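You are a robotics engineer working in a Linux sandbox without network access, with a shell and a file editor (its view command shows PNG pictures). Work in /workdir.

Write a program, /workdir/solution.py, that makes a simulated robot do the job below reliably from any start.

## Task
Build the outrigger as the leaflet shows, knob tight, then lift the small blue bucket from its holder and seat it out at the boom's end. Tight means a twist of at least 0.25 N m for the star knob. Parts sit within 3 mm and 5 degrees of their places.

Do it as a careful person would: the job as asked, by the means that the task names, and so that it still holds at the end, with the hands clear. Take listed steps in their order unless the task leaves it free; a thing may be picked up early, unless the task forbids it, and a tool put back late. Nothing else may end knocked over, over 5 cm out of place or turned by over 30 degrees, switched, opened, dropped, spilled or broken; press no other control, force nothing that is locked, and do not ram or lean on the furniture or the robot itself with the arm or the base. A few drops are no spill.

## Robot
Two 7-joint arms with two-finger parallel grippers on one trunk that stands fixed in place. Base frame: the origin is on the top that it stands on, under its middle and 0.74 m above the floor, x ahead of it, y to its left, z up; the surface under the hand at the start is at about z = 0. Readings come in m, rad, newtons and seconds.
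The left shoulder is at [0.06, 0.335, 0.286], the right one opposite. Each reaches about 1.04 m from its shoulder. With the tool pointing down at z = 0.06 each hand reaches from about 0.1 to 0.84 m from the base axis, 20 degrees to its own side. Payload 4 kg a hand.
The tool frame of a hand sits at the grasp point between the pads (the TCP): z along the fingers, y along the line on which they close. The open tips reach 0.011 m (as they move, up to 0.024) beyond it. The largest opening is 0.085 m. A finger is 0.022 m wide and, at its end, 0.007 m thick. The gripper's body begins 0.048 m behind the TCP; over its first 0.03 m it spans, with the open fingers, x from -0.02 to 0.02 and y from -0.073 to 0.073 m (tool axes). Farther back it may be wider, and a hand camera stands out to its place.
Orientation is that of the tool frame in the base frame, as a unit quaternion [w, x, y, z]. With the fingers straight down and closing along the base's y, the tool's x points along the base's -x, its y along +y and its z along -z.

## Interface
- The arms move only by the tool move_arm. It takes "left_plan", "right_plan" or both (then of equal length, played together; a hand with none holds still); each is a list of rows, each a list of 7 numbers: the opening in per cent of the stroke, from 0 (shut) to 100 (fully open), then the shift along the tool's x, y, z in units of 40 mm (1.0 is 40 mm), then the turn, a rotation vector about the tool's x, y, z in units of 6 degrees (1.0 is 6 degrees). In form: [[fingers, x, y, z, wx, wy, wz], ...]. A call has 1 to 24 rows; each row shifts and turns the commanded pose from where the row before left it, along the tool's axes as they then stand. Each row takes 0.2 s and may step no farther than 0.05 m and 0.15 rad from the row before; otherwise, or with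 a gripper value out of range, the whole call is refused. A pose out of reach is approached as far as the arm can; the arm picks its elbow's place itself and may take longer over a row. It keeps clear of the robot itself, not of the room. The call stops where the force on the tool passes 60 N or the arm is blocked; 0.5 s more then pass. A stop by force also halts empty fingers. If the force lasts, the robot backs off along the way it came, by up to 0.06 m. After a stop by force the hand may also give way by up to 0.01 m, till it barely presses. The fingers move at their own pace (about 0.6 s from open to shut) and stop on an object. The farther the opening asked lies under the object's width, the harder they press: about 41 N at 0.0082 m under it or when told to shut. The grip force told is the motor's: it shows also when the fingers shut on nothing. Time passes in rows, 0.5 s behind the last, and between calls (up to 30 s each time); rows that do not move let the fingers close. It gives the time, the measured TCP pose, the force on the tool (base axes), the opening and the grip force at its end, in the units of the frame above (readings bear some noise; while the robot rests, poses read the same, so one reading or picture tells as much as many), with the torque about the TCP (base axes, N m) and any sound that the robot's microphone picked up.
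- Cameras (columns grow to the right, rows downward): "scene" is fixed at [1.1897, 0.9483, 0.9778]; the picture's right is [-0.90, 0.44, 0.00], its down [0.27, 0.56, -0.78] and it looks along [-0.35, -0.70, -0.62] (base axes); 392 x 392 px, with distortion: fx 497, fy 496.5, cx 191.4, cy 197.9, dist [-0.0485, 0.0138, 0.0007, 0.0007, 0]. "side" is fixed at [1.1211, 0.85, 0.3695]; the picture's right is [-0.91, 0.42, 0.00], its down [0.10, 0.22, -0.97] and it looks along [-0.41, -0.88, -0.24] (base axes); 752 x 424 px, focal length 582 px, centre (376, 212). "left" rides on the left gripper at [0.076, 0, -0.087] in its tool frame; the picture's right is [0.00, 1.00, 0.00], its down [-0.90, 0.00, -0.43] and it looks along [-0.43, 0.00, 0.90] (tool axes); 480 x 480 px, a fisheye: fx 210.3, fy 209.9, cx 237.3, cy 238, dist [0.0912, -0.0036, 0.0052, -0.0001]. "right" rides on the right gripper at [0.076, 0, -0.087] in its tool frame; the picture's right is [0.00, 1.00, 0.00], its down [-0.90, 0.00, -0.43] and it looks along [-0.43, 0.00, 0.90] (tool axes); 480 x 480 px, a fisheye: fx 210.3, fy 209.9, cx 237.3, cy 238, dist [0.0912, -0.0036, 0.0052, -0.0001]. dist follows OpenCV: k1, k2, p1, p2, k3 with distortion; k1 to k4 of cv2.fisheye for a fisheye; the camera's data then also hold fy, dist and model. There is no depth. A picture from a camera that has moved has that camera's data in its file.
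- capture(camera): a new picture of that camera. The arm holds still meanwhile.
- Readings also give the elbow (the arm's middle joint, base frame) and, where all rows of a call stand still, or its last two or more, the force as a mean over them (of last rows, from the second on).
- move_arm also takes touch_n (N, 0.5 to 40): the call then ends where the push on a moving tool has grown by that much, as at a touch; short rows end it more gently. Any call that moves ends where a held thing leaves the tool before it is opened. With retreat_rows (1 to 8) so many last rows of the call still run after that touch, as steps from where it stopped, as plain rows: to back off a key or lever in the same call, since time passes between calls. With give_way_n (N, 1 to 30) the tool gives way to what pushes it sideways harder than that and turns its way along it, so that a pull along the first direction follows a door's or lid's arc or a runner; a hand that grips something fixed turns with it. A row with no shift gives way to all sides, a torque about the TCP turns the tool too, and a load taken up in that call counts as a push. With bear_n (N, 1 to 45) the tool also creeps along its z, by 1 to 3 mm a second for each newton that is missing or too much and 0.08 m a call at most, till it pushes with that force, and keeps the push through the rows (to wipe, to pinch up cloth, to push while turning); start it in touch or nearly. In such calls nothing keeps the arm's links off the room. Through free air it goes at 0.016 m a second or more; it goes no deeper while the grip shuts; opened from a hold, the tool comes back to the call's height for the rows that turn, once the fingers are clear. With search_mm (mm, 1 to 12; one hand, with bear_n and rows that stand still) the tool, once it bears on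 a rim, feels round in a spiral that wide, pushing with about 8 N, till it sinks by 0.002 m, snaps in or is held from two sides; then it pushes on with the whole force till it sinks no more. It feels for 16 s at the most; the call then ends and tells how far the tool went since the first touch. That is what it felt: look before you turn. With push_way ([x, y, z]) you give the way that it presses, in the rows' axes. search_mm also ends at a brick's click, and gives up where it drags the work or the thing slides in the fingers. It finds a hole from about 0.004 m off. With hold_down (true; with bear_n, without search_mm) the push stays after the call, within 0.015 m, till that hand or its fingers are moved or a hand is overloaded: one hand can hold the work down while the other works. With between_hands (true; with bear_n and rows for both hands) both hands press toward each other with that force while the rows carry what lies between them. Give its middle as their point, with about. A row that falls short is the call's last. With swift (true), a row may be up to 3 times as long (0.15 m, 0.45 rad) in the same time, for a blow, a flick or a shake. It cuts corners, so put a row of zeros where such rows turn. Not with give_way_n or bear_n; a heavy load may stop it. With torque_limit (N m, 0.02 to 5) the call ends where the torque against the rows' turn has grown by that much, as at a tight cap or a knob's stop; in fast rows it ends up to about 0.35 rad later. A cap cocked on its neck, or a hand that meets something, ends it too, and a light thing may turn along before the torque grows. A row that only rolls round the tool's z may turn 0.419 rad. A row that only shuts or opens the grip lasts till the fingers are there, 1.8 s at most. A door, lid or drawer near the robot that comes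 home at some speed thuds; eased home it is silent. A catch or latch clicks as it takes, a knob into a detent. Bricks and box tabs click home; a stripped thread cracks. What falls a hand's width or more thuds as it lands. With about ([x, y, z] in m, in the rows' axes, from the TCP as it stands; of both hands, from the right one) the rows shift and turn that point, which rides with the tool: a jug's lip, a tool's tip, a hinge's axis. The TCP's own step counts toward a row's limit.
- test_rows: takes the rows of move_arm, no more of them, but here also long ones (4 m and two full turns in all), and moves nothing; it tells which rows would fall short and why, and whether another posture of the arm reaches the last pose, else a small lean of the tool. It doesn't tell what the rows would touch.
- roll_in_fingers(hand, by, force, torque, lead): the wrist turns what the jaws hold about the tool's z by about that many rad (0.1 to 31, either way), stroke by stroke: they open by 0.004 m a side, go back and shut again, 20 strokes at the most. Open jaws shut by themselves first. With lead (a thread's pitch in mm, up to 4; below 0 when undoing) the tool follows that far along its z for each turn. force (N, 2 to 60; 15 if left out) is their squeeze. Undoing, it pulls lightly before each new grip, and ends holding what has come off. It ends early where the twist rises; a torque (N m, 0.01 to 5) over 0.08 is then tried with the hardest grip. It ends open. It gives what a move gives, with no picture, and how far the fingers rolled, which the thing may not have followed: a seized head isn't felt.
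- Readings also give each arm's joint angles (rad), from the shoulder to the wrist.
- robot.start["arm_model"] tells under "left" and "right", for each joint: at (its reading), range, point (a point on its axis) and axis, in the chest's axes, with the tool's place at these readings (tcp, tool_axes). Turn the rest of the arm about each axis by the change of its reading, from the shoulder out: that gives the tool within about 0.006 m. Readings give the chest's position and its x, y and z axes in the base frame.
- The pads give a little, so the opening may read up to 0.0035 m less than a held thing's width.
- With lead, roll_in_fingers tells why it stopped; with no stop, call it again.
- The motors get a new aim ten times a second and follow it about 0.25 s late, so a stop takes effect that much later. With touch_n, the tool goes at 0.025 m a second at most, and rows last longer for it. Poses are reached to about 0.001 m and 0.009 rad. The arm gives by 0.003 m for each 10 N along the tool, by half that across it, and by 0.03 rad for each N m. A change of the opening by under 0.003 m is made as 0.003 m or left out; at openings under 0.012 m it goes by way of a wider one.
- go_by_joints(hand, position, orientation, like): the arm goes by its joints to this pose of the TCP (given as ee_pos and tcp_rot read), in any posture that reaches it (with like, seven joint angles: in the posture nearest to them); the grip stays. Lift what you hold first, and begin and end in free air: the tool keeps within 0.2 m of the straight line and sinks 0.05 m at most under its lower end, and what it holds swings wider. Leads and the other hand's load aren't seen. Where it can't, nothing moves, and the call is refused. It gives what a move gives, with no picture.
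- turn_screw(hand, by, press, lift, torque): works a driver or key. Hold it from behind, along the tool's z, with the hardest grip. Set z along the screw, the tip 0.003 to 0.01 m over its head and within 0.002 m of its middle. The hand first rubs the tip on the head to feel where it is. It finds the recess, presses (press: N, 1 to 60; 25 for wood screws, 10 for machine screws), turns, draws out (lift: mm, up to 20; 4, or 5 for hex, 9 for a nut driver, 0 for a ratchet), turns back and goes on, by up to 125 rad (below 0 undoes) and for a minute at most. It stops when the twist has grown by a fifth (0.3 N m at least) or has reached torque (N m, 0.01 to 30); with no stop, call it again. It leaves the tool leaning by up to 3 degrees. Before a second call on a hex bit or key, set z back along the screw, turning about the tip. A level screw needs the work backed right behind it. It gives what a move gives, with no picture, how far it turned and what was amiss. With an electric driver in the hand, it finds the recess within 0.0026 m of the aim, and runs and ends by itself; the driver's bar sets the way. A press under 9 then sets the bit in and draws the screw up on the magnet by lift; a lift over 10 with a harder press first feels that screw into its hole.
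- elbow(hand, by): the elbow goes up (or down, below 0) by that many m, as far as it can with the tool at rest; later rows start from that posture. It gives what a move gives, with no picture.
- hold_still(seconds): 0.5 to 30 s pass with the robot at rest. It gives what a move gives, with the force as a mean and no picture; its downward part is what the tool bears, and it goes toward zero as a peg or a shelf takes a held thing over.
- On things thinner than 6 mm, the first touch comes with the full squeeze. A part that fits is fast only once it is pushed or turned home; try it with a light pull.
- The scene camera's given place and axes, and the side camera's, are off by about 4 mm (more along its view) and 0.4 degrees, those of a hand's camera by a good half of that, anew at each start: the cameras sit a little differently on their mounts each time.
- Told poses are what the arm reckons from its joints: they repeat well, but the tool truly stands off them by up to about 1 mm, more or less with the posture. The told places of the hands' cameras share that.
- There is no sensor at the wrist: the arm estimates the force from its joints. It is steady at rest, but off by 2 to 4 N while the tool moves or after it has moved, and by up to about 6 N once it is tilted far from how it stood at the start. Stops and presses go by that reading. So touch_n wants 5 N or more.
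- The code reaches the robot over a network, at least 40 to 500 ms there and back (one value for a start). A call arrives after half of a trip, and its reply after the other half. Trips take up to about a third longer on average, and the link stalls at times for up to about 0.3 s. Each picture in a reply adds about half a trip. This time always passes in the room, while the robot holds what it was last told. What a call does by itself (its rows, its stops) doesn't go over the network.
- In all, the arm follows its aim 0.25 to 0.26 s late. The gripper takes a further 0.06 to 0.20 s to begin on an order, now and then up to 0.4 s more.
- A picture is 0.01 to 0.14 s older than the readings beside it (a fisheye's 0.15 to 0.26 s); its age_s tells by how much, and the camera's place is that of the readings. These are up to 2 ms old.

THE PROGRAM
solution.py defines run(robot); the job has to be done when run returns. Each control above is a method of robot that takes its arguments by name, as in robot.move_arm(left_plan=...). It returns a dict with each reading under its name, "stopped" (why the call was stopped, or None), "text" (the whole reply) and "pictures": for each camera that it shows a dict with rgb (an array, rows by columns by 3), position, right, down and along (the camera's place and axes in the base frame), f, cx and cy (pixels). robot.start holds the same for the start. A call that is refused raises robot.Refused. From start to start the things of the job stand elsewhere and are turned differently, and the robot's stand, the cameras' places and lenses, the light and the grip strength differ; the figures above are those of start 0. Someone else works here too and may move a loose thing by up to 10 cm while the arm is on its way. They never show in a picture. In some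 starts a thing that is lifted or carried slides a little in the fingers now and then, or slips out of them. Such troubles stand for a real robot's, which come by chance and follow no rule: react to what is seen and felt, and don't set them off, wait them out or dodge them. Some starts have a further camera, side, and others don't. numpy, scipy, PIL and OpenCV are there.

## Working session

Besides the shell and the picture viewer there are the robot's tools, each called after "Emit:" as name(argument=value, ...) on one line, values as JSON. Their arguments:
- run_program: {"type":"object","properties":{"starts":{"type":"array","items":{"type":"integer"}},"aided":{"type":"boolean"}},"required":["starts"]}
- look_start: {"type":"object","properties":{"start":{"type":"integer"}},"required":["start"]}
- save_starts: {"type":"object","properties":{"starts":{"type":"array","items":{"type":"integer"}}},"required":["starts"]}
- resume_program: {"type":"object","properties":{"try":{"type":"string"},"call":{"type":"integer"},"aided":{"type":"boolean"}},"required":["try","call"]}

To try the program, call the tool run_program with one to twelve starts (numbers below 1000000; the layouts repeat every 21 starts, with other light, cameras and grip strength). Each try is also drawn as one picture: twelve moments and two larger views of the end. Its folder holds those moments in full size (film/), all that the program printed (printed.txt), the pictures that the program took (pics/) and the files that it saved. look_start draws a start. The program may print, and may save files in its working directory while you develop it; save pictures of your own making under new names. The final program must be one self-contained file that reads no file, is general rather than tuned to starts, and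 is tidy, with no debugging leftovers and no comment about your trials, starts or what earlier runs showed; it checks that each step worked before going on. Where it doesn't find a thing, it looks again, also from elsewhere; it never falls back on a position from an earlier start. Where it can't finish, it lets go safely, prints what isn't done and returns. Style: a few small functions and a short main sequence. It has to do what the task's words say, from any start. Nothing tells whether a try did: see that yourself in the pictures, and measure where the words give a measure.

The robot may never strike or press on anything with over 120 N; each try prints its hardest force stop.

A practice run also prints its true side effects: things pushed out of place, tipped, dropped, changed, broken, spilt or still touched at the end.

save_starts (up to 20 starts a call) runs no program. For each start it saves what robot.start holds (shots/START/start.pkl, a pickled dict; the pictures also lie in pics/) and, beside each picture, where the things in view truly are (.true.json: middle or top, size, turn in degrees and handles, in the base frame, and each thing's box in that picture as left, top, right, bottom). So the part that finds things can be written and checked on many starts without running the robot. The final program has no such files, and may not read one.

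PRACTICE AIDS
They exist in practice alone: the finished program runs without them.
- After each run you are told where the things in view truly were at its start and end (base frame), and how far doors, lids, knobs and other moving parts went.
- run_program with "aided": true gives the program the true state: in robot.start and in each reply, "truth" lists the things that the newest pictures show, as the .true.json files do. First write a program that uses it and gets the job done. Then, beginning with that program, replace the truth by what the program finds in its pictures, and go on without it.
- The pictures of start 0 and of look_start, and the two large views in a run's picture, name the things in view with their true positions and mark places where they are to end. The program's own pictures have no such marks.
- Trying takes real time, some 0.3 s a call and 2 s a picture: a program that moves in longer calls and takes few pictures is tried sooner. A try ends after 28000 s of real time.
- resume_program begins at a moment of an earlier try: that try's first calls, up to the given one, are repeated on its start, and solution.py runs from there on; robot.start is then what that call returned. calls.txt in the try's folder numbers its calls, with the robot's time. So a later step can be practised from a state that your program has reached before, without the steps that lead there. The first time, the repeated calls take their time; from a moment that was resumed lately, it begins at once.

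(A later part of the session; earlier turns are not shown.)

```bash
cd /workdir && ls && wc -l src/*.py && cat src/a_geom.py src/b_shapes.py
```

```text
__pycache__
all21.sh
brief.sh
cam.py
dev.py
ed.py
fitlib.py
grip0.npy
grip1.npy
grip2.npy
gripX.npy
gripX2.npy
he0_right.npy
ls_truth.py
mont.py
mounts.pkl
old
pics
plates.pkl
runs
shots
solution.py
src
start0
sv.py
t1.py
t10.py
t11.py
t12.py
t13.py
t14.py
t15.py
t16.py
t17.py
t18.py
t19.py
t2.py
t20.py
t21.py
t22.py
t23.py
t3.py
t4.py
t5.py
t6.py
t7.py
t8.py
t9.py
topmap.py
truth.py
v
wrap.py
xarm.py
xlib.py
   68 src/a_geom.py
  146 src/b_shapes.py
  127 src/c_view.py
  115 src/d_find.py
  131 src/e_arm.py
  154 src/f_plan.py
  124 src/g_bench.py
  245 src/h_job.py
 1110 total
import collections
import contextlib
import copy
import functools
import itertools

import cv2
import numpy as np
from scipy.spatial.transform import Rotation

UP = np.array([0.0, 0.0, 1.0])
inv = np.linalg.inv


class Trouble(Exception):
    """A step did not go as it should."""


# ---------------------------------------------------------------- poses

def frame(x=0.0, y=0.0, z=0.0, yaw=0.0, pitch=0.0, roll=0.0):
    """A 4x4 pose from a place (m) and turns about z, y and x (degrees)."""
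    pose = np.eye(4)
    pose[:3, :3] = Rotation.from_euler("ZYX", [yaw, pitch, roll], degrees=True).as_matrix()
    pose[:3, 3] = x, y, z
    return pose


def nudge(step):
    """A 4x4 pose from a shift and a rotation vector."""
    pose = np.eye(4)
    pose[:3, :3] = Rotation.from_rotvec(step[3:]).as_matrix()
    pose[:3, 3] = step[:3]
    return pose


def difference(a, b):
    """The shift and rotation vector that lead from pose a to pose b, in a's axes."""
    step = inv(a) @ b
    return np.r_[step[:3, 3], Rotation.from_matrix(step[:3, :3]).as_rotvec()]


def apply(pose, points):
    """The points moved by a pose, or by each of a stack of poses."""
    return points @ np.swapaxes(pose[..., :3, :3], -1, -2) + (pose[:, None, :3, 3] if pose.ndim > 2 else pose[:3, 3])


def raised(pose, height):
    return frame(z=height) @ pose


def length(vectors):
    return np.linalg.norm(vectors, axis=-1)


def unit(vectors):
    return vectors / (length(vectors)[..., None] + 1e-12)


def apart(a, b):
    return length(a[..., :3, 3] - b[..., :3, 3])


def turns(count):
    return [frame(yaw=360 * k / count) for k in range(count)]


DOWN = frame(roll=180)
# ---------------------------------------------------------------- shapes

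def polygon(corners, z, step=0.003):
    """Points all round a polygon at height z."""
    corners = np.array(corners, float)[:, :2]
    sides = [np.linspace(a, b, max(1, round(length(b - a) / step)), endpoint=False)
             for a, b in zip(corners, np.roll(corners, -1, 0)) if length(b - a) > 1e-6]
    return np.insert(np.vstack(sides), 2, z, axis=1)


def circle(x, y, radius, z, count=24):
    angle = np.arange(count) * 2 * np.pi / count
    return np.c_[x + radius * np.cos(angle), y + radius * np.sin(angle), np.full(count, z)]


def block(x, y, long, wide, foot, top, radius=0.0):
    """An upright box with rounded corners: its middle, the half sizes of its core, and the radius."""
    return np.array([x, y, (foot + top) / 2, long / 2 - radius, wide / 2 - radius, (top - foot) / 2, radius])


def post(x, y, radius, foot, top):
    return block(x, y, 2 * radius, 2 * radius, foot, top, radius)


def rims(solid, margin=0.0, step=0.003):
    """Points round the top and round the foot of a block."""
    x, y, z, a, b, c, radius = solid
    arcs = [circle(x + u * a, y + v * b, radius + margin, 0)[np.arange(6 * k, 6 * k + 7) % 24]
            for k, (u, v) in enumerate([(1, 1), (-1, 1), (-1, -1), (1, -1)])]
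    return polygon(np.vstack(arcs), z + c, step), polygon(np.vstack(arcs), z - c, step)


def gaps(points, solids):
    """How far points (their last axis but one runs over the solids) lie from blocks."""
    x, y, z = np.moveaxis(np.maximum(abs(points - solids[:, :3]) - solids[:, 3:6], 0), -1, 0)
    return np.hypot(np.maximum(np.hypot(x, y) - solids[:, 6], 0), z)


def segments(loop):
    return np.stack([loop, np.roll(loop, -1, 0)], 1)


def silhouette(top, bottom, eye):
    """The outline of a solid with these two rims, as short segments."""
    facing = (np.cross(bottom - top, np.roll(top, -1, 0) - top) * (eye - top)).sum(1) > 0
    above, below = eye[2] > top[0, 2], eye[2] < bottom[0, 2]
    lines = [segments(top)[facing != above][:, ::1 if above else -1],
             segments(bottom)[facing != below][:, ::-1 if below else 1]]
    for k in np.flatnonzero(facing != np.roll(facing, 1)):
        side = segments(np.linspace(top[k], bottom[k], int(length(top[k] - bottom[k]) / 0.003) + 2))[:-1]
        lines.append(side if facing[k] else side[:, ::-1])
    return np.vstack(lines)


class Shape:
    """A rigid thing: the blocks that it fills, and the edges that show in pictures.

    Each edge is a flat loop or a pair of rims, with a tint: the mix of red, green and blue that is
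    larger inside it than outside (all zero: any change of colour counts)."""

    def __init__(self, solids, edges=()):
        self.solids, self.edges = np.array(solids), edges
        self.hulls = [np.vstack(rims(solid, step=0.012)) for solid in solids]
        self.skin = np.unique(np.vstack(self.hulls).round(3), axis=0)
        self.radius = length(self.skin[:, :2]).max()

    def outline(self, eye):
        lines = [silhouette(*edge, eye) if isinstance(edge, tuple) else segments(edge)[:len(edge) * (eye[2] > edge[0, 2])]
                 for edge, _ in self.edges]
        return np.vstack(lines), np.repeat([tint for _, tint in self.edges], [len(line) for line in lines], 0)


ANY, DARK, PALE = (0, 0, 0), (-0.7, -0.5, -0.3), (0, 0.4, 0.9)
RED, YELLOW, BLUE = (1.2, -1.2, 0), (0.5, 0.5, -1), (-0.8, 0, 0.8)
PLATE, LABEL = block(0, 0, 0.219, 0.083, 0, 0.012), block(0.02, -0.0305, 0.07, 0.0155, 0, 0.012)
RISER, BOOM = block(0, 0, 0.19, 0.036, 0, 0.032), block(0, 0, 0.31, 0.034, 0, 0.012)
STRIP, SLEEVE = block(0, 0, 0.2, 0.05, 0, 0.01), post(0, 0, 0.0079, 0, 0.058)
CROSS = [block(0, 0, 0.17, 0.024, 0, 0.014, 0.008), block(0, 0, 0.024, 0.17, 0, 0.014, 0.008), post(0, 0, 0.0275, 0, 0.014)]
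PINS = circle(0, 0, 0.0742, 0.014, 4)
HANDLE = apply(frame(z=0.12, roll=25), circle(0, 0, 1, 0, 120)[:61] * (0.086, -0.094, 0))


def make_shapes():
    """The things on the table, each with its origin in the middle of its underside."""
    lobes = circle(0, 0, 0.0173 + 0.0029 * abs(np.cos(np.arange(48) * np.pi / 8)) ** 3, 0.017, 48)
    arm = np.array([(24.7, -12, 0), (77, -12, 0), (82.7, -9.7, 0), (85, -4, 0), (85, 4, 0), (82.7, 9.7, 0), (77, 12, 0),
                    (24.7, 12, 0), (19.5, 19.5, 0)]) / 1000
    cross = np.vstack([apply(turn, arm) for turn in turns(4)])
    sheet = apply(frame(y=-0.0965, roll=60), polygon([(-0.21, 0), (0.21, 0), (0.21, 0.304), (-0.21, 0.304)], 0, 0.01))
    return {
        "plate": Shape([PLATE, post(-0.045, 0, 0.004, 0, 0.079), post(0.045, 0, 0.004, 0, 0.0595)],
                       [(rims(PLATE)[0], PALE), (rims(LABEL)[0], YELLOW)]),
        "riser": Shape([RISER], [(rims(RISER), DARK)] + [(circle(x, 0, 0.0045, 0.032), DARK) for x in (-0.045, 0.045)]),
        "boom": Shape([BOOM, block(0.135, 0, 0.016, 0.016, 0.012, 0.025)],
                      [(rims(BOOM)[0], ANY)] + [(circle(x, 0, 0.0045, 0.012), DARK) for x in (-0.115, -0.025)]),
        "knob": Shape([post(0, 0, 0.02, 0, 0.018)],
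                      [((lobes, lobes - 0.012 * UP), RED), (circle(0, 0, 0.004, 0.018), DARK)]),
        "cross": Shape(CROSS + [post(x, y, 0.003, 0.014, 0.048) for x, y, _ in PINS],
                       [((polygon(cross, 0.014), polygon(cross, 0)), RED), (rims(block(0, 0, 0.0166, 0.0166, 0, 0.014))[0], DARK)]),
        "sleeve": Shape([SLEEVE], [(rims(SLEEVE), DARK), (circle(0, 0, 0.0036, 0.058), DARK)]),
        "bucket": Shape([post(0, 0, 0.064, 0, 0.05), post(0, 0, 0.071, 0.05, 0.095), post(0, 0, 0.08, 0.095, 0.136)]
                        + [post(x, y, 0.007, z - 0.006, z + 0.006) for x, y, z in HANDLE[::6]],
                        [((circle(0, 0, 0.079, 0.135, 96), circle(0, 0, 0.079, 0.131, 96)), BLUE)]),
        "holder": Shape([block(0, 0, 0.17, 0.17, 0, 0.014), post(0, 0, 0.07, 0, 0.059)]
                        + [post(x, y, 0.008, 0, 0.059) for radius in (0.078, 0.093) for x, y, _ in circle(0, 0, radius, 0, 8)[1::2]]),
        "strip": Shape([STRIP, block(0, 0, 0.16, 0.008, 0, 0.026)], [(rims(STRIP)[0], PALE)]),
        "leaflet": Shape([block(0, z / 3.5, 0.42, 0.193 - z / 1.75, z, z + 0.0265) for z in np.arange(10) * 0.0265], [(sheet, PALE)]),
        "lying sleeve": Shape([block(0, 0, 0.058, 0.0158, 0, 0.0158)]),
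    }


SHAPES = make_shapes()

# Straight edges of the open gripper's outline in its own camera (tool frame, mm; one half).
JAW_EDGES = np.array([
    [11.0, -47.34, 7.73, 11.0, -41.44, 7.41], [8.67, -42.6, 11.21, -8.23, -42.6, 11.37],
    [-11.0, -42.6, 6.38, -11.0, -42.6, -21.16], [6.86, -55.95, -22.36, 6.96, -55.79, -2.42],
    [12.31, -69.54, -69.72, 12.02, -73.42, -41.86], [16.68, -30.34, -47.59, 16.6, -20.63, -58.92],
    [17.21, -28.14, -68.35, 17.19, -37.51, -57.35], [-11.43, -58.44, -64.63, -11.37, -61.61, -39.83],
    [10.5, -12.24, -48.26, 10.26, -6.99, -48.22], [8.05, -37.36, -73.95, 8.19, -31.24, -65.58]]) / 1000
CAMERA_MOUNT = frame(0.0757, 0, -0.0867, pitch=-25.48) @ frame(yaw=90)


class Jaws:
    def outline(self, eye):
        half = np.vstack([segments(np.linspace(edge[3:], edge[:3], 9))[:-1] for edge in JAW_EDGES])
        lines = np.vstack([half, half[:, ::-1] * (1, -1, 1)])
        return lines, np.tile(DARK, (len(lines), 1))


def tip_reach(width):
    """How far the finger tips stand out beyond the TCP at this opening."""
    return np.sqrt(0.057 ** 2 - (width / 2 - 0.0056) ** 2) - 0.0325


@functools.cache
def gripper_pieces(width):
    """Points on the edges of the gripper's convex pieces at this opening, in the tool frame."""
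    y, z = width / 2, tip_reach(width)
    sections = [(0.011, [(y, z), (y + 0.007, z), (y + 0.0135, z - 0.014), (y + 0.0135, z - 0.04), (y, z - 0.038)]),
                (0.0175, [(y, z - 0.049), (y + 0.006, z - 0.043), (y + 0.014, z - 0.049), (0.02, -0.085), (0.005, -0.085)]),
                (0.0125, [(y + 0.008, z - 0.04), (y + 0.035, z - 0.042), (0.064 + y / 4, -0.075), (0.03, -0.1)]),
                (0.02, [(0, -0.06), (0.016, -0.06), (0.045, -0.08), (0.045, -0.1), (0, -0.1)]),
                (0.011, [(0, -0.048), (0.0125, -0.048), (0.0125, -0.08), (0, -0.08)])]
    return [np.vstack([np.roll(polygon(corners, x, 0.009), 1, 1) for x in (-half, 0, half)]) * (1, side, 1)
            for half, corners in sections for side in (-1, 1)]
```

```bash
cd /workdir && cat src/c_view.py src/d_find.py
```

```text
# ---------------------------------------------------------------- pictures

# Colours as logarithms of green, red / green and blue / green, each less that of the table top.
TONES = [("table", 0, 0, 0), ("table", -0.55, 0.02, -0.02), ("table", 0.1, -0.08, 0.1), ("floor", 0, -0.17, 0.03),
         ("dark", -0.4, -0.25, 0.27), ("dark", -1.2, -0.1, 0.13), ("pale", 0.4, -0.25, 0.27), ("pale", 0.8, -0.22, 0.2),
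         ("red", -0.7, 0.8, 0.18), ("red", -0.2, 0.4, 0.2), ("orange", 0.1, 0.38, -0.33), ("orange", -0.5, 0.5, -0.4),
         ("blue", 0, -0.8, 0.57), ("yellow", 0.55, -0.1, -0.55), ("wood", 0.52, -0.1, 0)]


def table_tone(tones):
    """The table top's tone: the reddest of the browns that are common in a picture."""
    browns = tones[(abs(tones - (4.5, 0.26, -0.3)) < (1.0, 0.17, 0.22)).all(1)]
    if len(browns) < 100:
        return np.array([4.5, 0.27, -0.3])
    tone = np.median(browns[browns[:, 1] >= np.percentile(browns[:, 1], 85)], 0)
    for _ in range(6):
        tone = np.average(browns, 0, np.exp(-length((browns - tone) / (0.6, 0.04, 0.06)) ** 2))
    return tone


def sample(image, pixels, how=cv2.INTER_LINEAR):
    return cv2.remap(image, (pixels if pixels.ndim > 2 else pixels[None]).astype(np.float32), None, how)


class View:
    """A picture with the pose of its camera and a mask of what is not hidden in it."""

    def __init__(self, picture, pose=None):
        self.picture, self.pose, self.labels = picture, pose, None
        self.rgb = cv2.GaussianBlur(picture["rgb"].astype(np.float32), (0, 0), 0.6)
        if pose is None:
            self.pose = np.eye(4)
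            self.pose[:3] = np.array([picture[key] for key in ("right", "down", "along", "position")]).T
        rows, columns = np.indices(self.rgb.shape[:2])
        lens = 258 if picture.get("model") == "fisheye" else np.inf
        self.clear = np.float32(np.hypot(columns - picture["cx"], rows - picture["cy"]) < lens)

    def pixels(self, points):
        picture = self.picture
        x, y, z = np.moveaxis(apply(inv(self.pose), points), -1, 0)
        off = np.hypot(x, y) + 1e-9
        angle = np.arctan2(off, z)
        k = picture.get("dist", np.zeros(4))
        if picture.get("model") == "fisheye":
            radius = angle * np.polyval([*k[::-1], 1], np.minimum(angle, 1.5) ** 2)
        else:
            slope = np.tan(np.minimum(angle, 0.9))
            radius = slope * np.polyval([k[1], k[0], 1], slope ** 2)
        return np.stack([picture["f"] * x / off * radius + picture["cx"] - 0.5,
                         picture.get("fy", picture["f"]) * y / off * radius + picture["cy"] - 0.5], -1)

    def behind(self, hulls):
        """A copy in which convex bodies, given by points on their edges, are masked."""
        view = copy.copy(self)
        view.clear = self.clear.copy()
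        for points in hulls:
            hull = cv2.convexHull(self.pixels(points).round().astype(np.int32))
            cv2.fillConvexPoly(view.clear, hull, 0)
            cv2.polylines(view.clear, [hull], True, 0, 2)
        return view

    def shows(self, colours):
        """An image that is 1 where the picture has one of these colours and -1 elsewhere."""
        if self.labels is None:
            red, green, blue = np.moveaxis(np.log(self.rgb + 2), -1, 0)
            tones = np.dstack([green, red - green, blue - green])
            tones -= table_tone(tones[self.clear > 0][::7])
            self.labels = np.argmin([((tones - np.float32(tone[1:])) ** 2) @ np.float32([0.09, 1, 1]) for tone in TONES], 0)
        return np.float32([1 if tone[0] in colours else -1 for tone in TONES])[self.labels]


def edge_offsets(view, where, outward, tint, reach):
    """How many pixels outward of each point the picture's edge lies, and how clear it is (0 to 1)."""
    steps = np.arange(-reach - 1, reach + 1.1, 0.25)
    line = where[:, None] + steps[:, None] * outward[:, None]
    across = outward[:, None, ::-1] * (1, -1)
    colours = sum(sample(view.rgb, line + k * across, cv2.INTER_CUBIC) for k in (-1, 0, 1)) / 3
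    change = colours[:, :-4] - colours[:, 4:]
    strength = np.where(tint.any(1)[:, None], (change * tint[:, None]).sum(2), length(change))
    before, here, after = strength[:, :-2], strength[:, 1:-1], strength[:, 2:]
    peaks = np.where((here >= before) & (here > after), here, 0)
    best = np.arange(len(where)), np.argmax(np.minimum(peaks, 60) * np.exp(-(steps[3:-3] / reach) ** 2), 1)
    fine = 0.125 * (before - after)[best] / np.minimum((before - 2 * here + after)[best], -1e-3)
    return steps[3:-3][best[1]] + fine.clip(-0.25, 0.25), ((peaks[best] - 3) / 12).clip(0, 1)


def edge_rows(view, shape, pose, reach):
    """A row for each bit of a shape's outline in view: its offset, its clarity, its slopes by the pose."""
    lines, tint = shape.outline(apply(inv(pose), view.pose[:3, 3]))
    ends = view.pixels(apply(pose, lines))
    shown = sample(view.clear, ends.mean(1))[0] > 0.99
    if not shown.any():
        return np.zeros((0, 8))
    lines, tint, ends = lines[shown], tint[shown], ends[shown]
    where, outward = ends.mean(1), unit(ends[:, 1] - ends[:, 0])[:, ::-1] * (-1, 1)
    moved = [view.pixels(apply(pose @ nudge(1e-5 * axis), lines)).mean(1) for axis in np.eye(6)]
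    return np.column_stack([*edge_offsets(view, where, outward, tint, reach), ((moved - where) * outward).sum(2).T / 1e-5])


def fit(views, shape, pose, spread, reaches=(6, 4, 2.5, 1.5)):
    """Lays a shape's edges on those of pictures, from a pose known to within spread (m, rad).

    A seventh unknown takes up the part of a pixel by which blur swells or shrinks the whole outline.
    Gives the pose and the share of the outline in view that was found there."""
    step, spread = np.zeros(7), np.array([*spread, 0.4])
    for reach in reaches:
        rows = np.vstack([np.zeros((0, 8))] + [edge_rows(view, shape, pose @ nudge(step[:6]), reach) for view in views])
        if len(rows) < 15:
            return pose, 0.0
        offset, clarity, slopes, change = rows[:, 0] - step[6], rows[:, 1], np.c_[rows[:, 2:], np.ones(len(rows))], np.zeros(7)
        for tolerance in np.array([1, 0.5, 0.3, 0.2, 0.2]) * reach:
            weight = 4 * clarity / (1 + ((offset - slopes @ change) / tolerance) ** 2)
            change = np.linalg.solve(slopes.T @ (slopes * weight[:, None]) + np.diag(spread ** -2),
                                     slopes.T @ (weight * offset) - step / spread ** 2)
        step += change
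    return pose @ nudge(step[:6]), np.mean((clarity > 0.1) & (abs(offset - slopes @ change) < 0.7))


def best_fit(views, shape, guesses, spread, **how):
    return max((fit(views, shape, guess, spread, **how) for guess in guesses), key=lambda found: found[1])


def camera_mount(picture):
    """Where a hand's camera truly sits in the tool frame, from the open jaws in its picture."""
    guesses = [inv(CAMERA_MOUNT @ frame(z=z)) for z in (-0.004, 0, 0.004)]
    tool, share = best_fit([View(picture, np.eye(4))], Jaws(), guesses, [0.003] * 6, reaches=(9, 6, 4, 2.5, 1.5))
    return inv(tool) if share > 0.5 else CAMERA_MOUNT
# ---------------------------------------------------------------- finding things

CELL = 0.004
LYING = frame(-0.029, 0, 0.0079, pitch=90)
FLAT = (0.004, 0.004, 0.00005, 0.0002, 0.0002, 0.05)
# How things look from afar: their colours, the heights at which to slice them, the turns (degrees) to try.
LOOKS = {"plate": ("pale yellow", [0.0119], range(0, 180, 5)),
         "leaflet": ("pale", [0.001], range(0, 360, 4)),
         "bucket": ("blue", [0.1, 0.135], [0]),
         "strip": ("wood", [0.0099], range(0, 180, 5)),
         "cross": ("orange red", [0.01], range(0, 90, 6)),
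         "knob": ("red", [0.012], [0]),
         "boom": ("pale dark", [0.01], range(0, 180, 3)),
         "riser": ("dark", [0.01, 0.028], range(0, 180, 5)),
         "sleeve": ("dark", [0.015, 0.03, 0.05], [0]),
         "lying sleeve": ("dark", [0.008], range(0, 180, 12))}

# What colours leave open: which way round a thing lies, how the knob's lobes stand, whether the bucket is in its holder.
GUESSES = {"plate": turns(2), "boom": turns(2), "knob": turns(18)[:3], "bucket": [frame(z=0.014), frame()]}


class Thing:
    def __init__(self, name, pose, shape=None):
        self.name, self.pose, self.shape, self.seated = name, pose, shape or SHAPES[name], False

    def hulls(self):
        return [apply(self.pose, hull) for hull in self.shape.hulls]

    def lies(self):
        return abs(self.pose[2, 2]) < 0.5

    def covers(self, point, margin=0.0):
        """Whether a point lies over or under the thing."""
        local = apply(inv(self.pose), point)
        return gaps(np.c_[np.tile(local[:2], (len(self.shape.solids), 1)), self.shape.solids[:, 2]], self.shape.solids).min() <= margin

    def refit(self, views, spread=None, guesses=(np.eye(4),), **how):
        """Corrects the pose by the nearest pictures; gives the share of the outline that was found."""
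        if spread is None:
            spread = np.take(FLAT, (2, 1, 0, 5, 4, 3)) if self.lies() else FLAT
        nearest = sorted(views, key=lambda view: apart(view.pose, self.pose))[:3]
        self.pose, share = best_fit(nearest, self.shape, [self.pose @ guess for guess in guesses], spread, **how)
        return share


def grid(centre, span):
    steps = CELL * np.arange(-round(span / CELL), round(span / CELL) + 1)
    return np.stack(np.meshgrid(centre[0] + steps, centre[1] + steps, [0.0], indexing="ij"), -1)[:, :, 0]


def evidence(views, points, colours):
    """From 1 to -1: whether the pictures show these colours at the points. Near pictures count more."""
    total, weights = 0, 1e4
    for view in views:
        pixels = view.pixels(points)
        weight = sample(view.clear, pixels) * (view.picture["f"] / length(points - view.pose[:3, 3])) ** 2
        total, weights = total + weight * sample(view.shows(colours), pixels), weights + weight
    return np.float32(total / weights)


@functools.cache
def stencil(shape, z, yaw):
    """Weights that are positive inside a slice of a shape and negative just round it."""
    cells = apply(frame(z=z, yaw=-yaw), grid((0, 0), shape.radius + 0.02))
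    gap = gaps(cells[:, :, None], shape.solids).min(2)
    inside, around = gap == 0, (gap > 0.004) & (gap < 0.016)
    return np.float32(inside / inside.sum() - around / around.sum()) / 2


def likely_places(views, name, centre, span):
    """The poses on the table where a thing's colours fit, the best first, each with a score up to 1."""
    colours, heights, yaws = LOOKS[name]
    cells = grid(centre, span)
    layers = [evidence(views, cells + z * UP, colours) for z in heights]
    scores = np.array([np.mean([cv2.filter2D(layer, -1, stencil(SHAPES[name], z, yaw), borderType=cv2.BORDER_CONSTANT)
                                for z, layer in zip(heights, layers)], 0) for yaw in yaws])
    best = scores.max(0)
    while best.max() > 0.2:
        cell = np.unravel_index(best.argmax(), best.shape)
        yield frame(*cells[cell], yaws[scores[:, cell[0], cell[1]].argmax()]), best[cell]
        best[length(cells - cells[cell]) < max(0.018, SHAPES[name].radius / 5)] = -1


def recognise(views, look, pose, known):
    """The thing that shows at a likely place, standing on whatever is there, and how well it fits."""
    thing = Thing(look.split()[-1], pose @ LYING if look == "lying sleeve" else pose)
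    if look == "leaflet":
        return thing, thing.refit(views, (0.02, 0.02, *FLAT[2:5], 0.1), turns(2), reaches=(16, 10, 6, 3, 2))
    floors = [other.shape.solids[0, 5] * 2 for other in known if other.name in ("plate", "strip") and other.covers(pose[:3, 3])]
    thing.pose = raised(thing.pose, max(floors, default=0))
    return thing, thing.refit(views, guesses=GUESSES.get(look, turns(1)))


def taken(point, things):
    """Whether a point lies in one of these things, the flat ones aside."""
    return any(gaps(apply(inv(thing.pose), point), thing.shape.solids).min() < 0.004
               for thing in things if thing.name not in ("plate", "strip", "holder"))


def candidates(views, name, centre, span, known):
    """(Score, thing) for all that looks like a thing of one kind round a centre, the best first."""
    found = []
    for look in [look for look in LOOKS if look.endswith(name)]:
        places = (place for place in likely_places(views, look, centre, span) if not taken(place[0][:3, 3], known))
        for pose, score in itertools.islice(places, {"leaflet": 16, "sleeve": 10}.get(look, 6)):
            thing, share = recognise(views, look, pose, known)
            found.append((score * share, thing))
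    return sorted(found, key=lambda pair: -pair[0])


def turn_to_mark(views, thing, colours, mark, count):
    """Turns a thing about its axis, in count steps, to where the pictures show its mark."""
    poses = thing.pose @ np.array(turns(count))
    scores = evidence(views, apply(poses, mark), colours).mean(1)
    thing.pose = poses[scores.argmax()]
```

```bash
cd /workdir && cat src/e_arm.py
```

```text
# ---------------------------------------------------------------- arms

UPPER, FORE, HAND, REACH, STROKE = 0.421, 0.314, 0.3095, 0.722, 0.085
ROW = np.r_[[0.04] * 3, [np.radians(6)] * 3]


def stepped(waypoints, to_pose, pace=1.0):
    """Poses a row apart that lead through waypoints, starting and ending gently."""
    fine = np.vstack([np.linspace(a, b, 12) for a, b in zip(waypoints, waypoints[1:])])
    poses = [to_pose(point) for point in fine]
    steps = np.array([difference(a, b) for a, b in zip(poses, poses[1:])])
    way = np.r_[0, np.cumsum(np.maximum(length(steps[:, :3]) / 0.035, length(steps[:, 3:]) / 0.11) / pace + 1e-9)]
    speeds = np.minimum(np.arange(1, np.ceil(way[-1]) + 3), 3)
    marks = np.cumsum(np.minimum(speeds, speeds[::-1]))
    return [to_pose(np.array([np.interp(mark, way, column) for column in fine.T])) for mark in marks * way[-1] / marks[-1]]


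class Arm:
    """One arm: its readings, the pose that it was last told (aim), and what it holds."""

    def __init__(self, robot, side):
        self.robot, self.side, self.opening, self.load = robot, side, 100, None
        model = robot.start["arm_model"][side]
        self.shoulder = np.array([*model["point"][0][:2], robot.start["chest position"][2]])
        self.winding = np.sign(model["axis"][0][2])
        self.mount = camera_mount(robot.start["pictures"][side])
        self.read(robot.start)

    def read(self, reply):
        self.tool = self.aim = frame(*reply[self.side + "_ee_pos"])
        self.tool[:3, :3] = Rotation.from_quat(np.roll(reply[self.side + "_tcp_rot"], -1)).as_matrix()
        self.width, self.elbow, self.joints = (reply[f"{self.side}_{key}"] for key in ("gripper_width", "elbow", "joint angles"))
        self.stopped = reply["stopped"] or ""

    def play(self, poses, **how):
        """Moves through poses and comes to rest, unless the robot stops on the way."""
        poses = poses + [poses[-1]] * 3
        for part in np.array_split(poses, -(-len(poses) // 24)):
            rows = [[self.opening, *(difference(a, b) / ROW).tolist()] for a, b in zip([self.aim, *part], part)]
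            self.read(self.robot.move_arm(**{self.side + "_plan": rows}, **how))
            miss = difference(self.tool, part[-1])
            if self.stopped or "bear_n" in how:
                return
            if "touch_n" in how or length(miss[:3]) < 0.001 and length(miss[3:]) < 0.0045:
                self.aim = part[-1]
            elif length(miss[:3]) > 0.008 or length(miss[3:]) > 0.03:
                raise Trouble(f"the {self.side} arm fell short")

    def slide(self, target, pace=0.4, **how):
        """Moves straight to a pose."""
        start = self.aim
        self.play(stepped([np.zeros(6), difference(start, target)], lambda step: start @ nudge(step), pace), **how)

    def grip(self, opening):
        self.opening = opening
        self.play([self.aim])

    def posture(self, pose):
        """A pose as the wrist's bearing and distance from the shoulder, the height, and the tool's twist and lean."""
        x, y, _ = pose[:3, 3] - HAND * pose[:3, 2] - self.shoulder
        bearing = np.degrees(np.arctan2(y, x))
        angles = Rotation.from_matrix((frame(yaw=-bearing) @ pose @ DOWN)[:3, :3]).as_euler("ZYX", degrees=True)
        return np.array([bearing, np.hypot(x, y), pose[2, 3], *angles])

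    def posture_now(self):
        posture = self.posture(self.aim)
        posture[3] += 360 * round((self.winding * np.degrees(self.joints[6]) - posture[3]) / 360)
        return posture

    def pose(self, posture):
        bearing, radius, z, twist, pitch, roll = posture
        pose = frame(*self.shoulder, bearing) @ frame(radius, 0, 0, twist, pitch, roll) @ DOWN @ frame(z=HAND)
        pose[2, 3] = z
        return pose

    def above(self, pose, rise):
        """The pose raised, with the wrist drawn in as far as that needs."""
        posture = self.posture(raised(pose, rise))
        height = self.links(pose)[2][2] + rise - self.shoulder[2]
        posture[1] = min(posture[1], np.sqrt(max((REACH - 0.001) ** 2 - height ** 2, 0)))
        return self.pose(posture)

    def links(self, pose):
        """Shoulder, raised elbow and wrist for a pose of the tool."""
        wrist = pose[:3, 3] - HAND * pose[:3, 2]
        span, way = length(wrist - self.shoulder), unit(wrist - self.shoulder)
        along = min((span ** 2 + UPPER ** 2 - FORE ** 2) / (2 * span), UPPER)
        return self.shoulder, self.shoulder + along * way + np.sqrt(UPPER ** 2 - along ** 2) * unit(UP - way * way[2]), wrist

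    def reaches(self, pose):
        shoulder, elbow, wrist = self.links(pose)
        bend = unit(wrist - elbow) @ pose[:3, 2]
        return 0.28 < length(wrist - shoulder) < REACH and length((wrist - shoulder)[:2]) > 0.2 and bend > -0.35

    def strain(self, pose):
        """How awkward a pose is for the arm: stretched, folded, near the other arm, twisted, leaning or with a straight wrist."""
        if pose[2, 2] > -0.3 or not self.reaches(pose):
            return np.inf
        bearing, _, _, twist, _, _ = self.posture(pose)
        if max(abs(twist), abs(bearing)) > 150:
            return np.inf
        shoulder, elbow, wrist = self.links(pose)
        span, bend = length(wrist - shoulder), np.cross(unit(wrist - elbow), pose[:3, 2]) @ unit(np.cross(UP, wrist - shoulder))
        crowding = 0.21 - length((wrist - shoulder * (1, -1, 1))[:2])
        return 40 * max(span - 0.69, 0.35 - span, crowding, 0) + (twist / 150) ** 4 + 2 * (1 + pose[2, 2]) + 8 * max(0.3 - bend, 0)

    def bulk(self, pose):
        """Balls (x, y, z, radius) that fill the arm's links, the hand's body and its camera."""
        shoulder, elbow, wrist = self.links(pose)
        links = np.vstack([np.linspace(shoulder, elbow, 8)[3:], np.linspace(elbow, wrist, 6)[1:]])
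        hand = apply(pose, np.array([(0, 0, -z) for z in (0.125, 0.155, 0.185, 0.22, 0.26)] + [(0.072, 0, -0.1)]))
        return np.c_[np.vstack([links, hand]), [0.065] * 10 + [0.044] * 5 + [0.033]]

    def mirrored(self):
        """Whether the arm reaches backward over its shoulder, which leaves its first joint little room."""
        return abs(self.winding * np.degrees(self.joints[0]) - self.posture(self.tool)[0]) > 80

    def face_forward(self):
        bearing, _, _, twist, _, _ = self.winding * np.radians(self.posture_now())
        orientation = np.roll(Rotation.from_matrix(self.tool[:3, :3]).as_quat(), 1)
        self.read(self.robot.go_by_joints(hand=self.side, position=self.tool[:3, 3].tolist(), orientation=orientation.tolist(),
                                          like=[bearing, 0.4, 0, 1.4, 0, 1.3, twist]))

    def raise_elbow(self):
        if self.elbow[2] < self.links(self.tool)[1][2] - 0.03:
            self.read(self.robot.elbow(hand=self.side, by=0.25))

    def look(self, picture=None):
        """What the hand's camera sees past the gripper."""
        picture = picture or self.robot.capture(camera=self.side)["pictures"][self.side]
        return View(picture, self.tool @ self.mount).behind([apply(self.tool, piece) for piece in gripper_pieces(self.width)])
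```

```bash
cd /workdir && cat src/f_plan.py
```

```text
# ---------------------------------------------------------------- keeping clear

HEIGHTS = (0, 0.08, 0.11, 0.14, 0.17, 0.21, 0.26, 0.29, 0.32, 0.36, 0.41, 0.46)
# A detour: the share of the sweep at which it turns, and the wrist's distance from the shoulder there.
DETOURS = list(itertools.product((0.5, 0.25, 0.75, 0, 1), (None, 0.55, 0.48, 0.62, 0.69, 0.41, 0.33)))
# Ways to travel, the best first: room at the ends, least height, berth round the bucket, pace, detours.
Care = collections.namedtuple("Care", "room floor berth pace detours")
CARES = [Care(0.02, 0.1, 0.11, 1.0, DETOURS[:1]), Care(0.012, 0.1, 0.11, 0.6, DETOURS),
         Care(0.003, 0.045, 0.095, 0.4, DETOURS), Care(0.003, 0.045, 0.0, 0.4, DETOURS)]
# Where an idle hand may wait: the wrist's distance from the shoulder and the tool's height.
RESTS = [(0.36, 0.34), (0.36, 0.55), (0.55, 0.38)]


class Obstacles:
    def __init__(self, things):
        self.solids = np.vstack([thing.shape.solids for thing in things])
        self.frames = inv(np.array([thing.pose for thing in things for _ in thing.shape.solids]))

    def distances(self, points):
        return gaps(np.swapaxes(apply(self.frames, points), 0, 1), self.solids).min(1)

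    def clearance(self, arm, pose, points):
        """The least gap round the arm at this pose, and round points that ride with its tool."""
        balls = arm.bulk(pose)
        return min((self.distances(balls[:, :3]) - balls[:, 3]).min(), self.distances(apply(pose, points)).min())


def finger_points(width):
    return np.vstack(gripper_pieces(width))


def arm_as_thing(arm):
    balls = np.vstack([arm.bulk(arm.tool), [*arm.tool[:3, 3] - 0.04 * arm.tool[:3, 2], 0.07]])
    return Thing("arm", np.eye(4), Shape([post(x, y, r, z - r, z + r) for x, y, z, r in balls]))


def route(arm, target, obstacles, lowest=0.0, mouth=None):
    """The lowest way up, across and down to a pose that keeps the arm and its load clear of things.

    The load goes round the bucket's mouth if it can: what fell in there could not be fetched out."""
    points = finger_points(max(arm.width, arm.opening * STROKE / 100))
    load = apply(arm.held, arm.load.shape.skin) if arm.load else np.zeros((0, 3))
    points, ends, start, goal = np.vstack([points, load]), (arm.aim, target), arm.posture_now(), arm.posture(target)
    spare = [max(obstacles.clearance(arm, end, points) - 0.003, -1e-6) for end in ends]

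    def passes(pose, care):
        need = min(0.02, *[care.room + length((pose - end)[:2, 3]) / 10 for end in ends])
        return (arm.reaches(pose) and apply(pose, points)[:, 2].min() > care.floor
                and (mouth is None or (length(apply(pose, load)[:, :2] - mouth) > care.berth).all())
                and obstacles.clearance(arm, pose, points) > need)

    for care, height in itertools.product(CARES, HEIGHTS):
        first, last = (arm.posture(arm.above(end, max(0, max(height, lowest) - end[2, 3]))) for end in ends)
        first[3] = start[3]
        if all(obstacles.clearance(arm, pose, points) > min(room, care.room)
               for leg, room in zip(([start, first], [last, goal]), spare) for pose in stepped(leg, arm.pose)):
            for share, radius in care.detours:
                via = first + share * (last - first)
                via[1] = radius or via[1]
                if all(passes(pose, care) for pose in stepped([first, via, last], arm.pose)[1:]):
                    return stepped([start, first, via, last, goal], arm.pose, min(care.pace, 0.7 if arm.load else 1.0))
    raise Trouble(f"there is no clear way for the {arm.side} arm")


def separation(a, b):
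    return (length(a[:, None, :3] - b[:, :3]) - a[:, 3:] - b[:, 3]).min()


def make_way(arm, swept, obstacles):
    """Takes an idle arm out of the space that the other one is about to sweep."""
    if separation(arm.bulk(arm.tool), swept) > 0.1 and arm.tool[2, 3] > 0.28:
        return
    rests = [arm.pose((bearing, radius, z, 0, 0, 0)) for bearing in range(-135, 136, 15) for radius, z in RESTS]
    for rest in sorted(rests, key=lambda pose: apart(pose, arm.tool) / 20 - min(separation(arm.bulk(pose), swept), 0.2)):
        if separation(arm.bulk(rest), swept) > 0.03 and obstacles.clearance(arm, rest, finger_points(STROKE)) > 0.03:
            with contextlib.suppress(Trouble):
                return arm.play(route(arm, rest, obstacles, 0.32))
    raise Trouble(f"the {arm.side} arm is in the way")


# ---------------------------------------------------------------- choosing a grasp

WIDTHS = {"riser": 0.036, "boom": 0.034, "knob": 0.04, "cross": 0.024, "sleeve": 0.0158, "bucket": 0.0087}
SYMMETRY = {"riser": 2, "boom": 1, "knob": 36, "cross": 4, "sleeve": 36, "bucket": 1}
# Where the finger tips go on each part (the camera is on the side of x), and how little that is liked.
HOLDS = {"riser": [(frame(x, 0, 0.007), 15 * abs(x)) for x in (0, -0.025, 0.025, -0.05, 0.05)],
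         "boom": [(frame(x, 0, 0.0015, yaw), 50 * abs(x - 0.003) + (yaw == 0) / 2)
                  for x in (0.003, -0.007, 0.013, -0.017, 0.023) for yaw in (180, 0)],
         "knob": [(frame(z=0.004), 0)],
         "cross": [(frame(0.045, 0, 0.003, yaw), (yaw == 0) * 1.5) for yaw in (180, 0)],
         "sleeve": [(frame(z=0.038), 0)],
         "bucket": [(frame(yaw=turn) @ frame(0, 0.072, 0.107, roll=-8.5) @ frame(yaw=yaw), abs(turn) / 150)
                    for turn in (-60, -40, -20, 0, 20, 40, 60, 160, 180, -160) for yaw in (0, 180)]}
Plan = collections.namedtuple("Plan", "cost arm thing pick place held")


def open_width(name):
    return WIDTHS[name] + (0.034 if name == "bucket" else 0.018)


def grasp_at(hold, width, lean=0, roll=0):
    """The tool's pose when its lowest finger tip is level with a hold, leaning away from its camera."""
    pose = frame(roll=roll) @ frame(pitch=-lean) @ DOWN @ frame(z=-0.015)
    return hold @ raised(pose, -apply(pose, finger_points(width))[:, 2].min())


def grasps(thing):
    """The ways to hold a part: the tool's pose in the part's frame, and a cost."""
    width = WIDTHS[thing.name]
    if thing.lies():
        return [(inv(LYING) @ grasp_at(frame(x, 0, 0.0012, 180), width, lean, roll), 40 * (0.014 - x) + abs(roll) / 12)
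                for x in (0.014, 0, -0.014) for lean in (0, 15, 35, 45, 55) for roll in (0, -12, 12)]
    rolls = (0, -3, 3, -5, 5, -7, 7, -9, 9) if thing.name in ("riser", "boom") else (0,)
    return [(grasp_at(hold, width, lean, roll), cost + abs(roll) / 2.5 + abs(lean) / 40)
            for hold, cost in HOLDS[thing.name] for lean in (0, 10, 20, 30, 40, 50, -15) for roll in rolls]


def lift_for(thing):
    """How far a part has to go straight up to be free of what it stands on."""
    return 0.06 if thing.pose[2, 3] > 0.009 else 0.02


def best_pose(arm, options, rise, points, obstacles):
    """Of (cost, pose) options, cheapest first, the best one where the hand has room to come and go."""
    best = np.inf, None
    for cost, pose in options:
        if cost < best[0] and obstacles.clearance(arm, pose, points) > 0.0005 and (arm.bulk(pose) @ (0, 0, 1, -1)).min() > 0:
            room = min(obstacles.clearance(arm, raised(pose, z), points) for z in (0.008, 0.03, rise))
            if room > 0.003:
                best = min(best, (cost + 120 * max(0.016 - room, 0), pose), key=lambda option: option[0])
    return best


def plan_move(arms, thing, seats, entry, obstacles):
    """The arm and the grasp that best take a part to one of its (pose, cost) seats, or None."""
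    def in_reach(arm, poses, rise):
        costs = [(cost + max(arm.strain(pose), arm.strain(raised(pose, rise))), pose) for pose, cost in poses]
        return sorted((option for option in costs if option[0] < np.inf), key=lambda option: option[0])

    aspects = [np.eye(4), inv(LYING) @ frame(yaw=180) @ LYING] if thing.lies() else turns(SYMMETRY[thing.name])
    lift, points, options, best = lift_for(thing), finger_points(open_width(thing.name)), [], None
    for arm, (grasp, cost) in itertools.product(arms, grasps(thing)):
        picks = in_reach(arm, [(thing.pose @ aspect @ grasp, cost) for aspect in aspects], lift)
        places = picks and in_reach(arm, [(seat @ grasp, cost) for seat, cost in seats], entry)
        if places:
            options.append((picks[0][0] + places[0][0], arm, grasp, picks, places))
    for least, arm, grasp, picks, places in sorted(options, key=lambda option: option[0]):
        if best and least >= best.cost - 0.9:
            break
        pick_cost, pick = best_pose(arm, picks, max(lift, 0.05), points, obstacles)
        place_cost, place = best_pose(arm, places if pick is not None else [], entry + 0.03, points, obstacles)
        if pick_cost + place_cost < (best.cost if best else np.inf):
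            best = Plan(pick_cost + place_cost, arm, thing, pick, place, inv(grasp) if thing.lies() else inv(pick) @ thing.pose)
    return best
```

```bash
cd /workdir && cat src/g_bench.py
```

```text
# ---------------------------------------------------------------- the bench

# Places to look down from, in the plate's frame: a first round, then one from elsewhere and lower.
STATIONS = [[(-0.22, -0.08, 0.32), (0.04, -0.1, 0.32), (0.28, -0.06, 0.32), (0.48, 0.0, 0.32), (0.15, 0.14, 0.32)],
            [(-0.25, 0.15, 0.32), (-0.1, -0.2, 0.2), (0.16, -0.2, 0.2), (0.45, -0.2, 0.2), (0.4, 0.2, 0.32), (0.2, 0.05, 0.24)]]
COUNTS = {"leaflet": 1, "bucket": 1, "strip": 1, "cross": 1, "knob": 1, "boom": 1, "riser": 1, "sleeve": 4}


class Bench:
    """Both arms, and what is known of the things on the table."""

    def __init__(self, robot):
        self.robot, self.things, self.views = robot, [], []
        self.arms = [Arm(robot, side) for side in ("left", "right")]
        columns = [post(*arm.shoulder[:2], 0.055, 0, 0.35) for arm in self.arms]
        self.fixtures = [Thing("trunk", np.eye(4), Shape(columns + [post(0, 0, 0.06, 0, 0.14), post(0, 0, 0.025, 0, 1.0)]))]

    def named(self, name, seated=None):
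        return [thing for thing in self.things if thing.name == name and seated in (None, thing.seated)]

    def other(self, arm):
        return self.arms[arm is self.arms[0]]

    def obstacles(self, *but, more=()):
        return Obstacles([thing for thing in self.fixtures + self.things if thing not in but] + list(more))

    def follow(self, arm, path):
        make_way(self.other(arm), np.vstack([arm.bulk(pose) for pose in path]), self.obstacles(more=[arm_as_thing(arm)]))
        arm.play(path)
        if arm.stopped:
            raise Trouble(arm.stopped.split(";")[0].split(": ")[-1])

    def travel(self, arm, target, lowest=0.0):
        """Takes an arm to a pose, clear of the things and of the other arm, and leaves its elbow high."""
        if arm.mirrored() and not arm.load:
            with contextlib.suppress(Trouble, self.robot.Refused):
                self.follow(arm, route(arm, arm.above(arm.aim, 0.42 - arm.aim[2, 3]), self.obstacles()))
                arm.face_forward()
        mouth = next((bucket.pose[:2, 3] for bucket in self.named("bucket") if bucket is not arm.load), None)
        self.follow(arm, route(arm, target, self.obstacles(arm.load), lowest, mouth))
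        arm.raise_elbow()

    def look_over(self, point):
        """A picture, if one can be had, with a hand's camera over a point and its tool at that height."""
        obstacles, options = self.obstacles(), []
        for arm, twist, turn in itertools.product(self.arms, (0, -60, 60), (0, -15, 15)):
            x, y, _ = point - arm.shoulder
            posture = np.degrees(np.arctan2(y, x)) + turn, max(np.hypot(x, y) - 0.07, 0.33), point[2], twist, 0, 0
            pose = arm.above(arm.pose(posture), 0)
            if obstacles.clearance(arm, pose, finger_points(STROKE)) > 0.03:
                options.append((length((pose @ arm.mount)[:2, 3] - point[:2]) + 0.02 * arm.strain(pose), arm, pose))
        for _, arm, pose in sorted(options, key=lambda option: option[0])[:6]:
            with contextlib.suppress(Trouble):
                self.travel(arm, pose, point[2])
                return [arm.look().behind(arm_as_thing(self.other(arm)).hulls())]
        return []

    def look_at(self, pose):
        return self.look_over(pose[:3, 3] + 0.19 * UP)

    def find_plate(self):
        """Finds the fixed plate, which sets the place of the work and a limit behind it."""
        pictures, hands = self.robot.start["pictures"], [arm.side for arm in self.arms]
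        views = [arm.look(pictures[arm.side]) for arm in self.arms] + [View(pictures[key]) for key in pictures if key not in hands]
        for x, y in ((0.45, 0), (0.4, -0.3), (0.4, 0.3), (0.3, -0.5), (0.3, 0.5), (0, 0)):
            for score, self.plate in candidates(views, "plate", (0.4, 0), 0.85, self.fixtures):
                if score > 0.3:
                    turn_to_mark(views, self.plate, "yellow", rims(LABEL, -0.004)[0], 2)
                    self.things, self.plate.seated = [self.plate], True
                    return self.fixtures.append(Thing("limit", self.plate.pose, Shape([block(-0.6, 0, 0.3, 3, 0, 1.2)])))
            views += self.look_over(np.array([x, y, 0.32])) if x else []
        raise Trouble("the plate was not found")

    def survey(self):
        """Looks over the table and finds anew all that is loose; looks again from elsewhere for what is missing."""
        self.views = []
        for stations in STATIONS:
            for station in stations:
                self.views += self.look_over(apply(self.plate.pose, np.array(station)))
            self.sort_out(self.views)
            if all(len(self.named(name)) == count for name, count in COUNTS.items() if name != "strip"):
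                return

    def sort_out(self, views):
        """Finds the loose things in pictures, the large ones first, so that what they hide is left out."""
        self.things = [thing for thing in self.things if thing.seated or thing.name == "holder"]
        built = [hull for thing in self.things if thing.name in WIDTHS for hull in thing.hulls()]
        views = [view.behind(built) for view in views]
        if not built:
            self.plate.refit(views)
        for name, count in COUNTS.items():
            if len(self.named(name)) < count:
                self.find(views, name, count)
            if name in ("leaflet", "bucket"):
                views = [view.behind([hull for thing in self.named(name) for hull in thing.hulls()]) for view in views]

    def find(self, views, name, count):
        """Adds the things of one kind that pictures show; a doubtful one has to pass a closer look."""
        for score, thing in candidates(views, name, apply(self.plate.pose, np.array([0.12, 0, 0])), 0.62, self.things + self.fixtures):
            if score < 0.16 or len(self.named(name)) == count:
                return
            if not taken(apply(thing.pose, thing.shape.solids[0, :3]), self.things + self.fixtures):
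                if score > 0.5 or name in ("leaflet", "bucket") or thing.refit(self.look_at(thing.pose)) > 0.6:
                    self.things.append(thing)
                if name == "bucket":
                    turn_to_mark(views, thing, "pale", HANDLE, 180)
                if name == "bucket" and thing.pose[2, 3] > 0.007:
                    self.things = [other for other in self.things if other.name != "holder"] + [Thing("holder", raised(thing.pose, -0.014))]

    def free_spots(self, thing, goal, reserved):
        """(Pose, cost) seats on bare table amid the known things, clear of them and of reserved room."""
        outline = cv2.convexHull(np.float32([other.pose[:2, 3] for other in self.things] + [arm.shoulder[:2] for arm in self.arms]))
        cells = [cell for cell in grid(goal[:3, 3], 0.6)[::7, ::7].reshape(-1, 3)
                 if cv2.pointPolygonTest(outline, tuple(cell[:2]), True) > 0.01]
        obstacles, spots = self.obstacles(thing, more=reserved), []
        foot = np.unique((thing.shape.skin * (100, 100, 0)).round(), axis=0) / 100
        for cell in sorted(cells, key=lambda cell: length(cell - goal[:3, 3]) + length(cell - thing.pose[:3, 3]) / 2):
            for turn in turns(12):
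                points = apply(frame(*cell) @ turn, foot)
                if obstacles.distances(points).min() > 0.04 and evidence(self.views, points, "table").min() > 0:
                    spots.append((frame(*cell) @ turn, len(spots) / 200))
            if len(spots) > 150:
                break
        return spots + [(spot @ LYING, cost + 6) for spot, cost in spots if thing.lies()]
```

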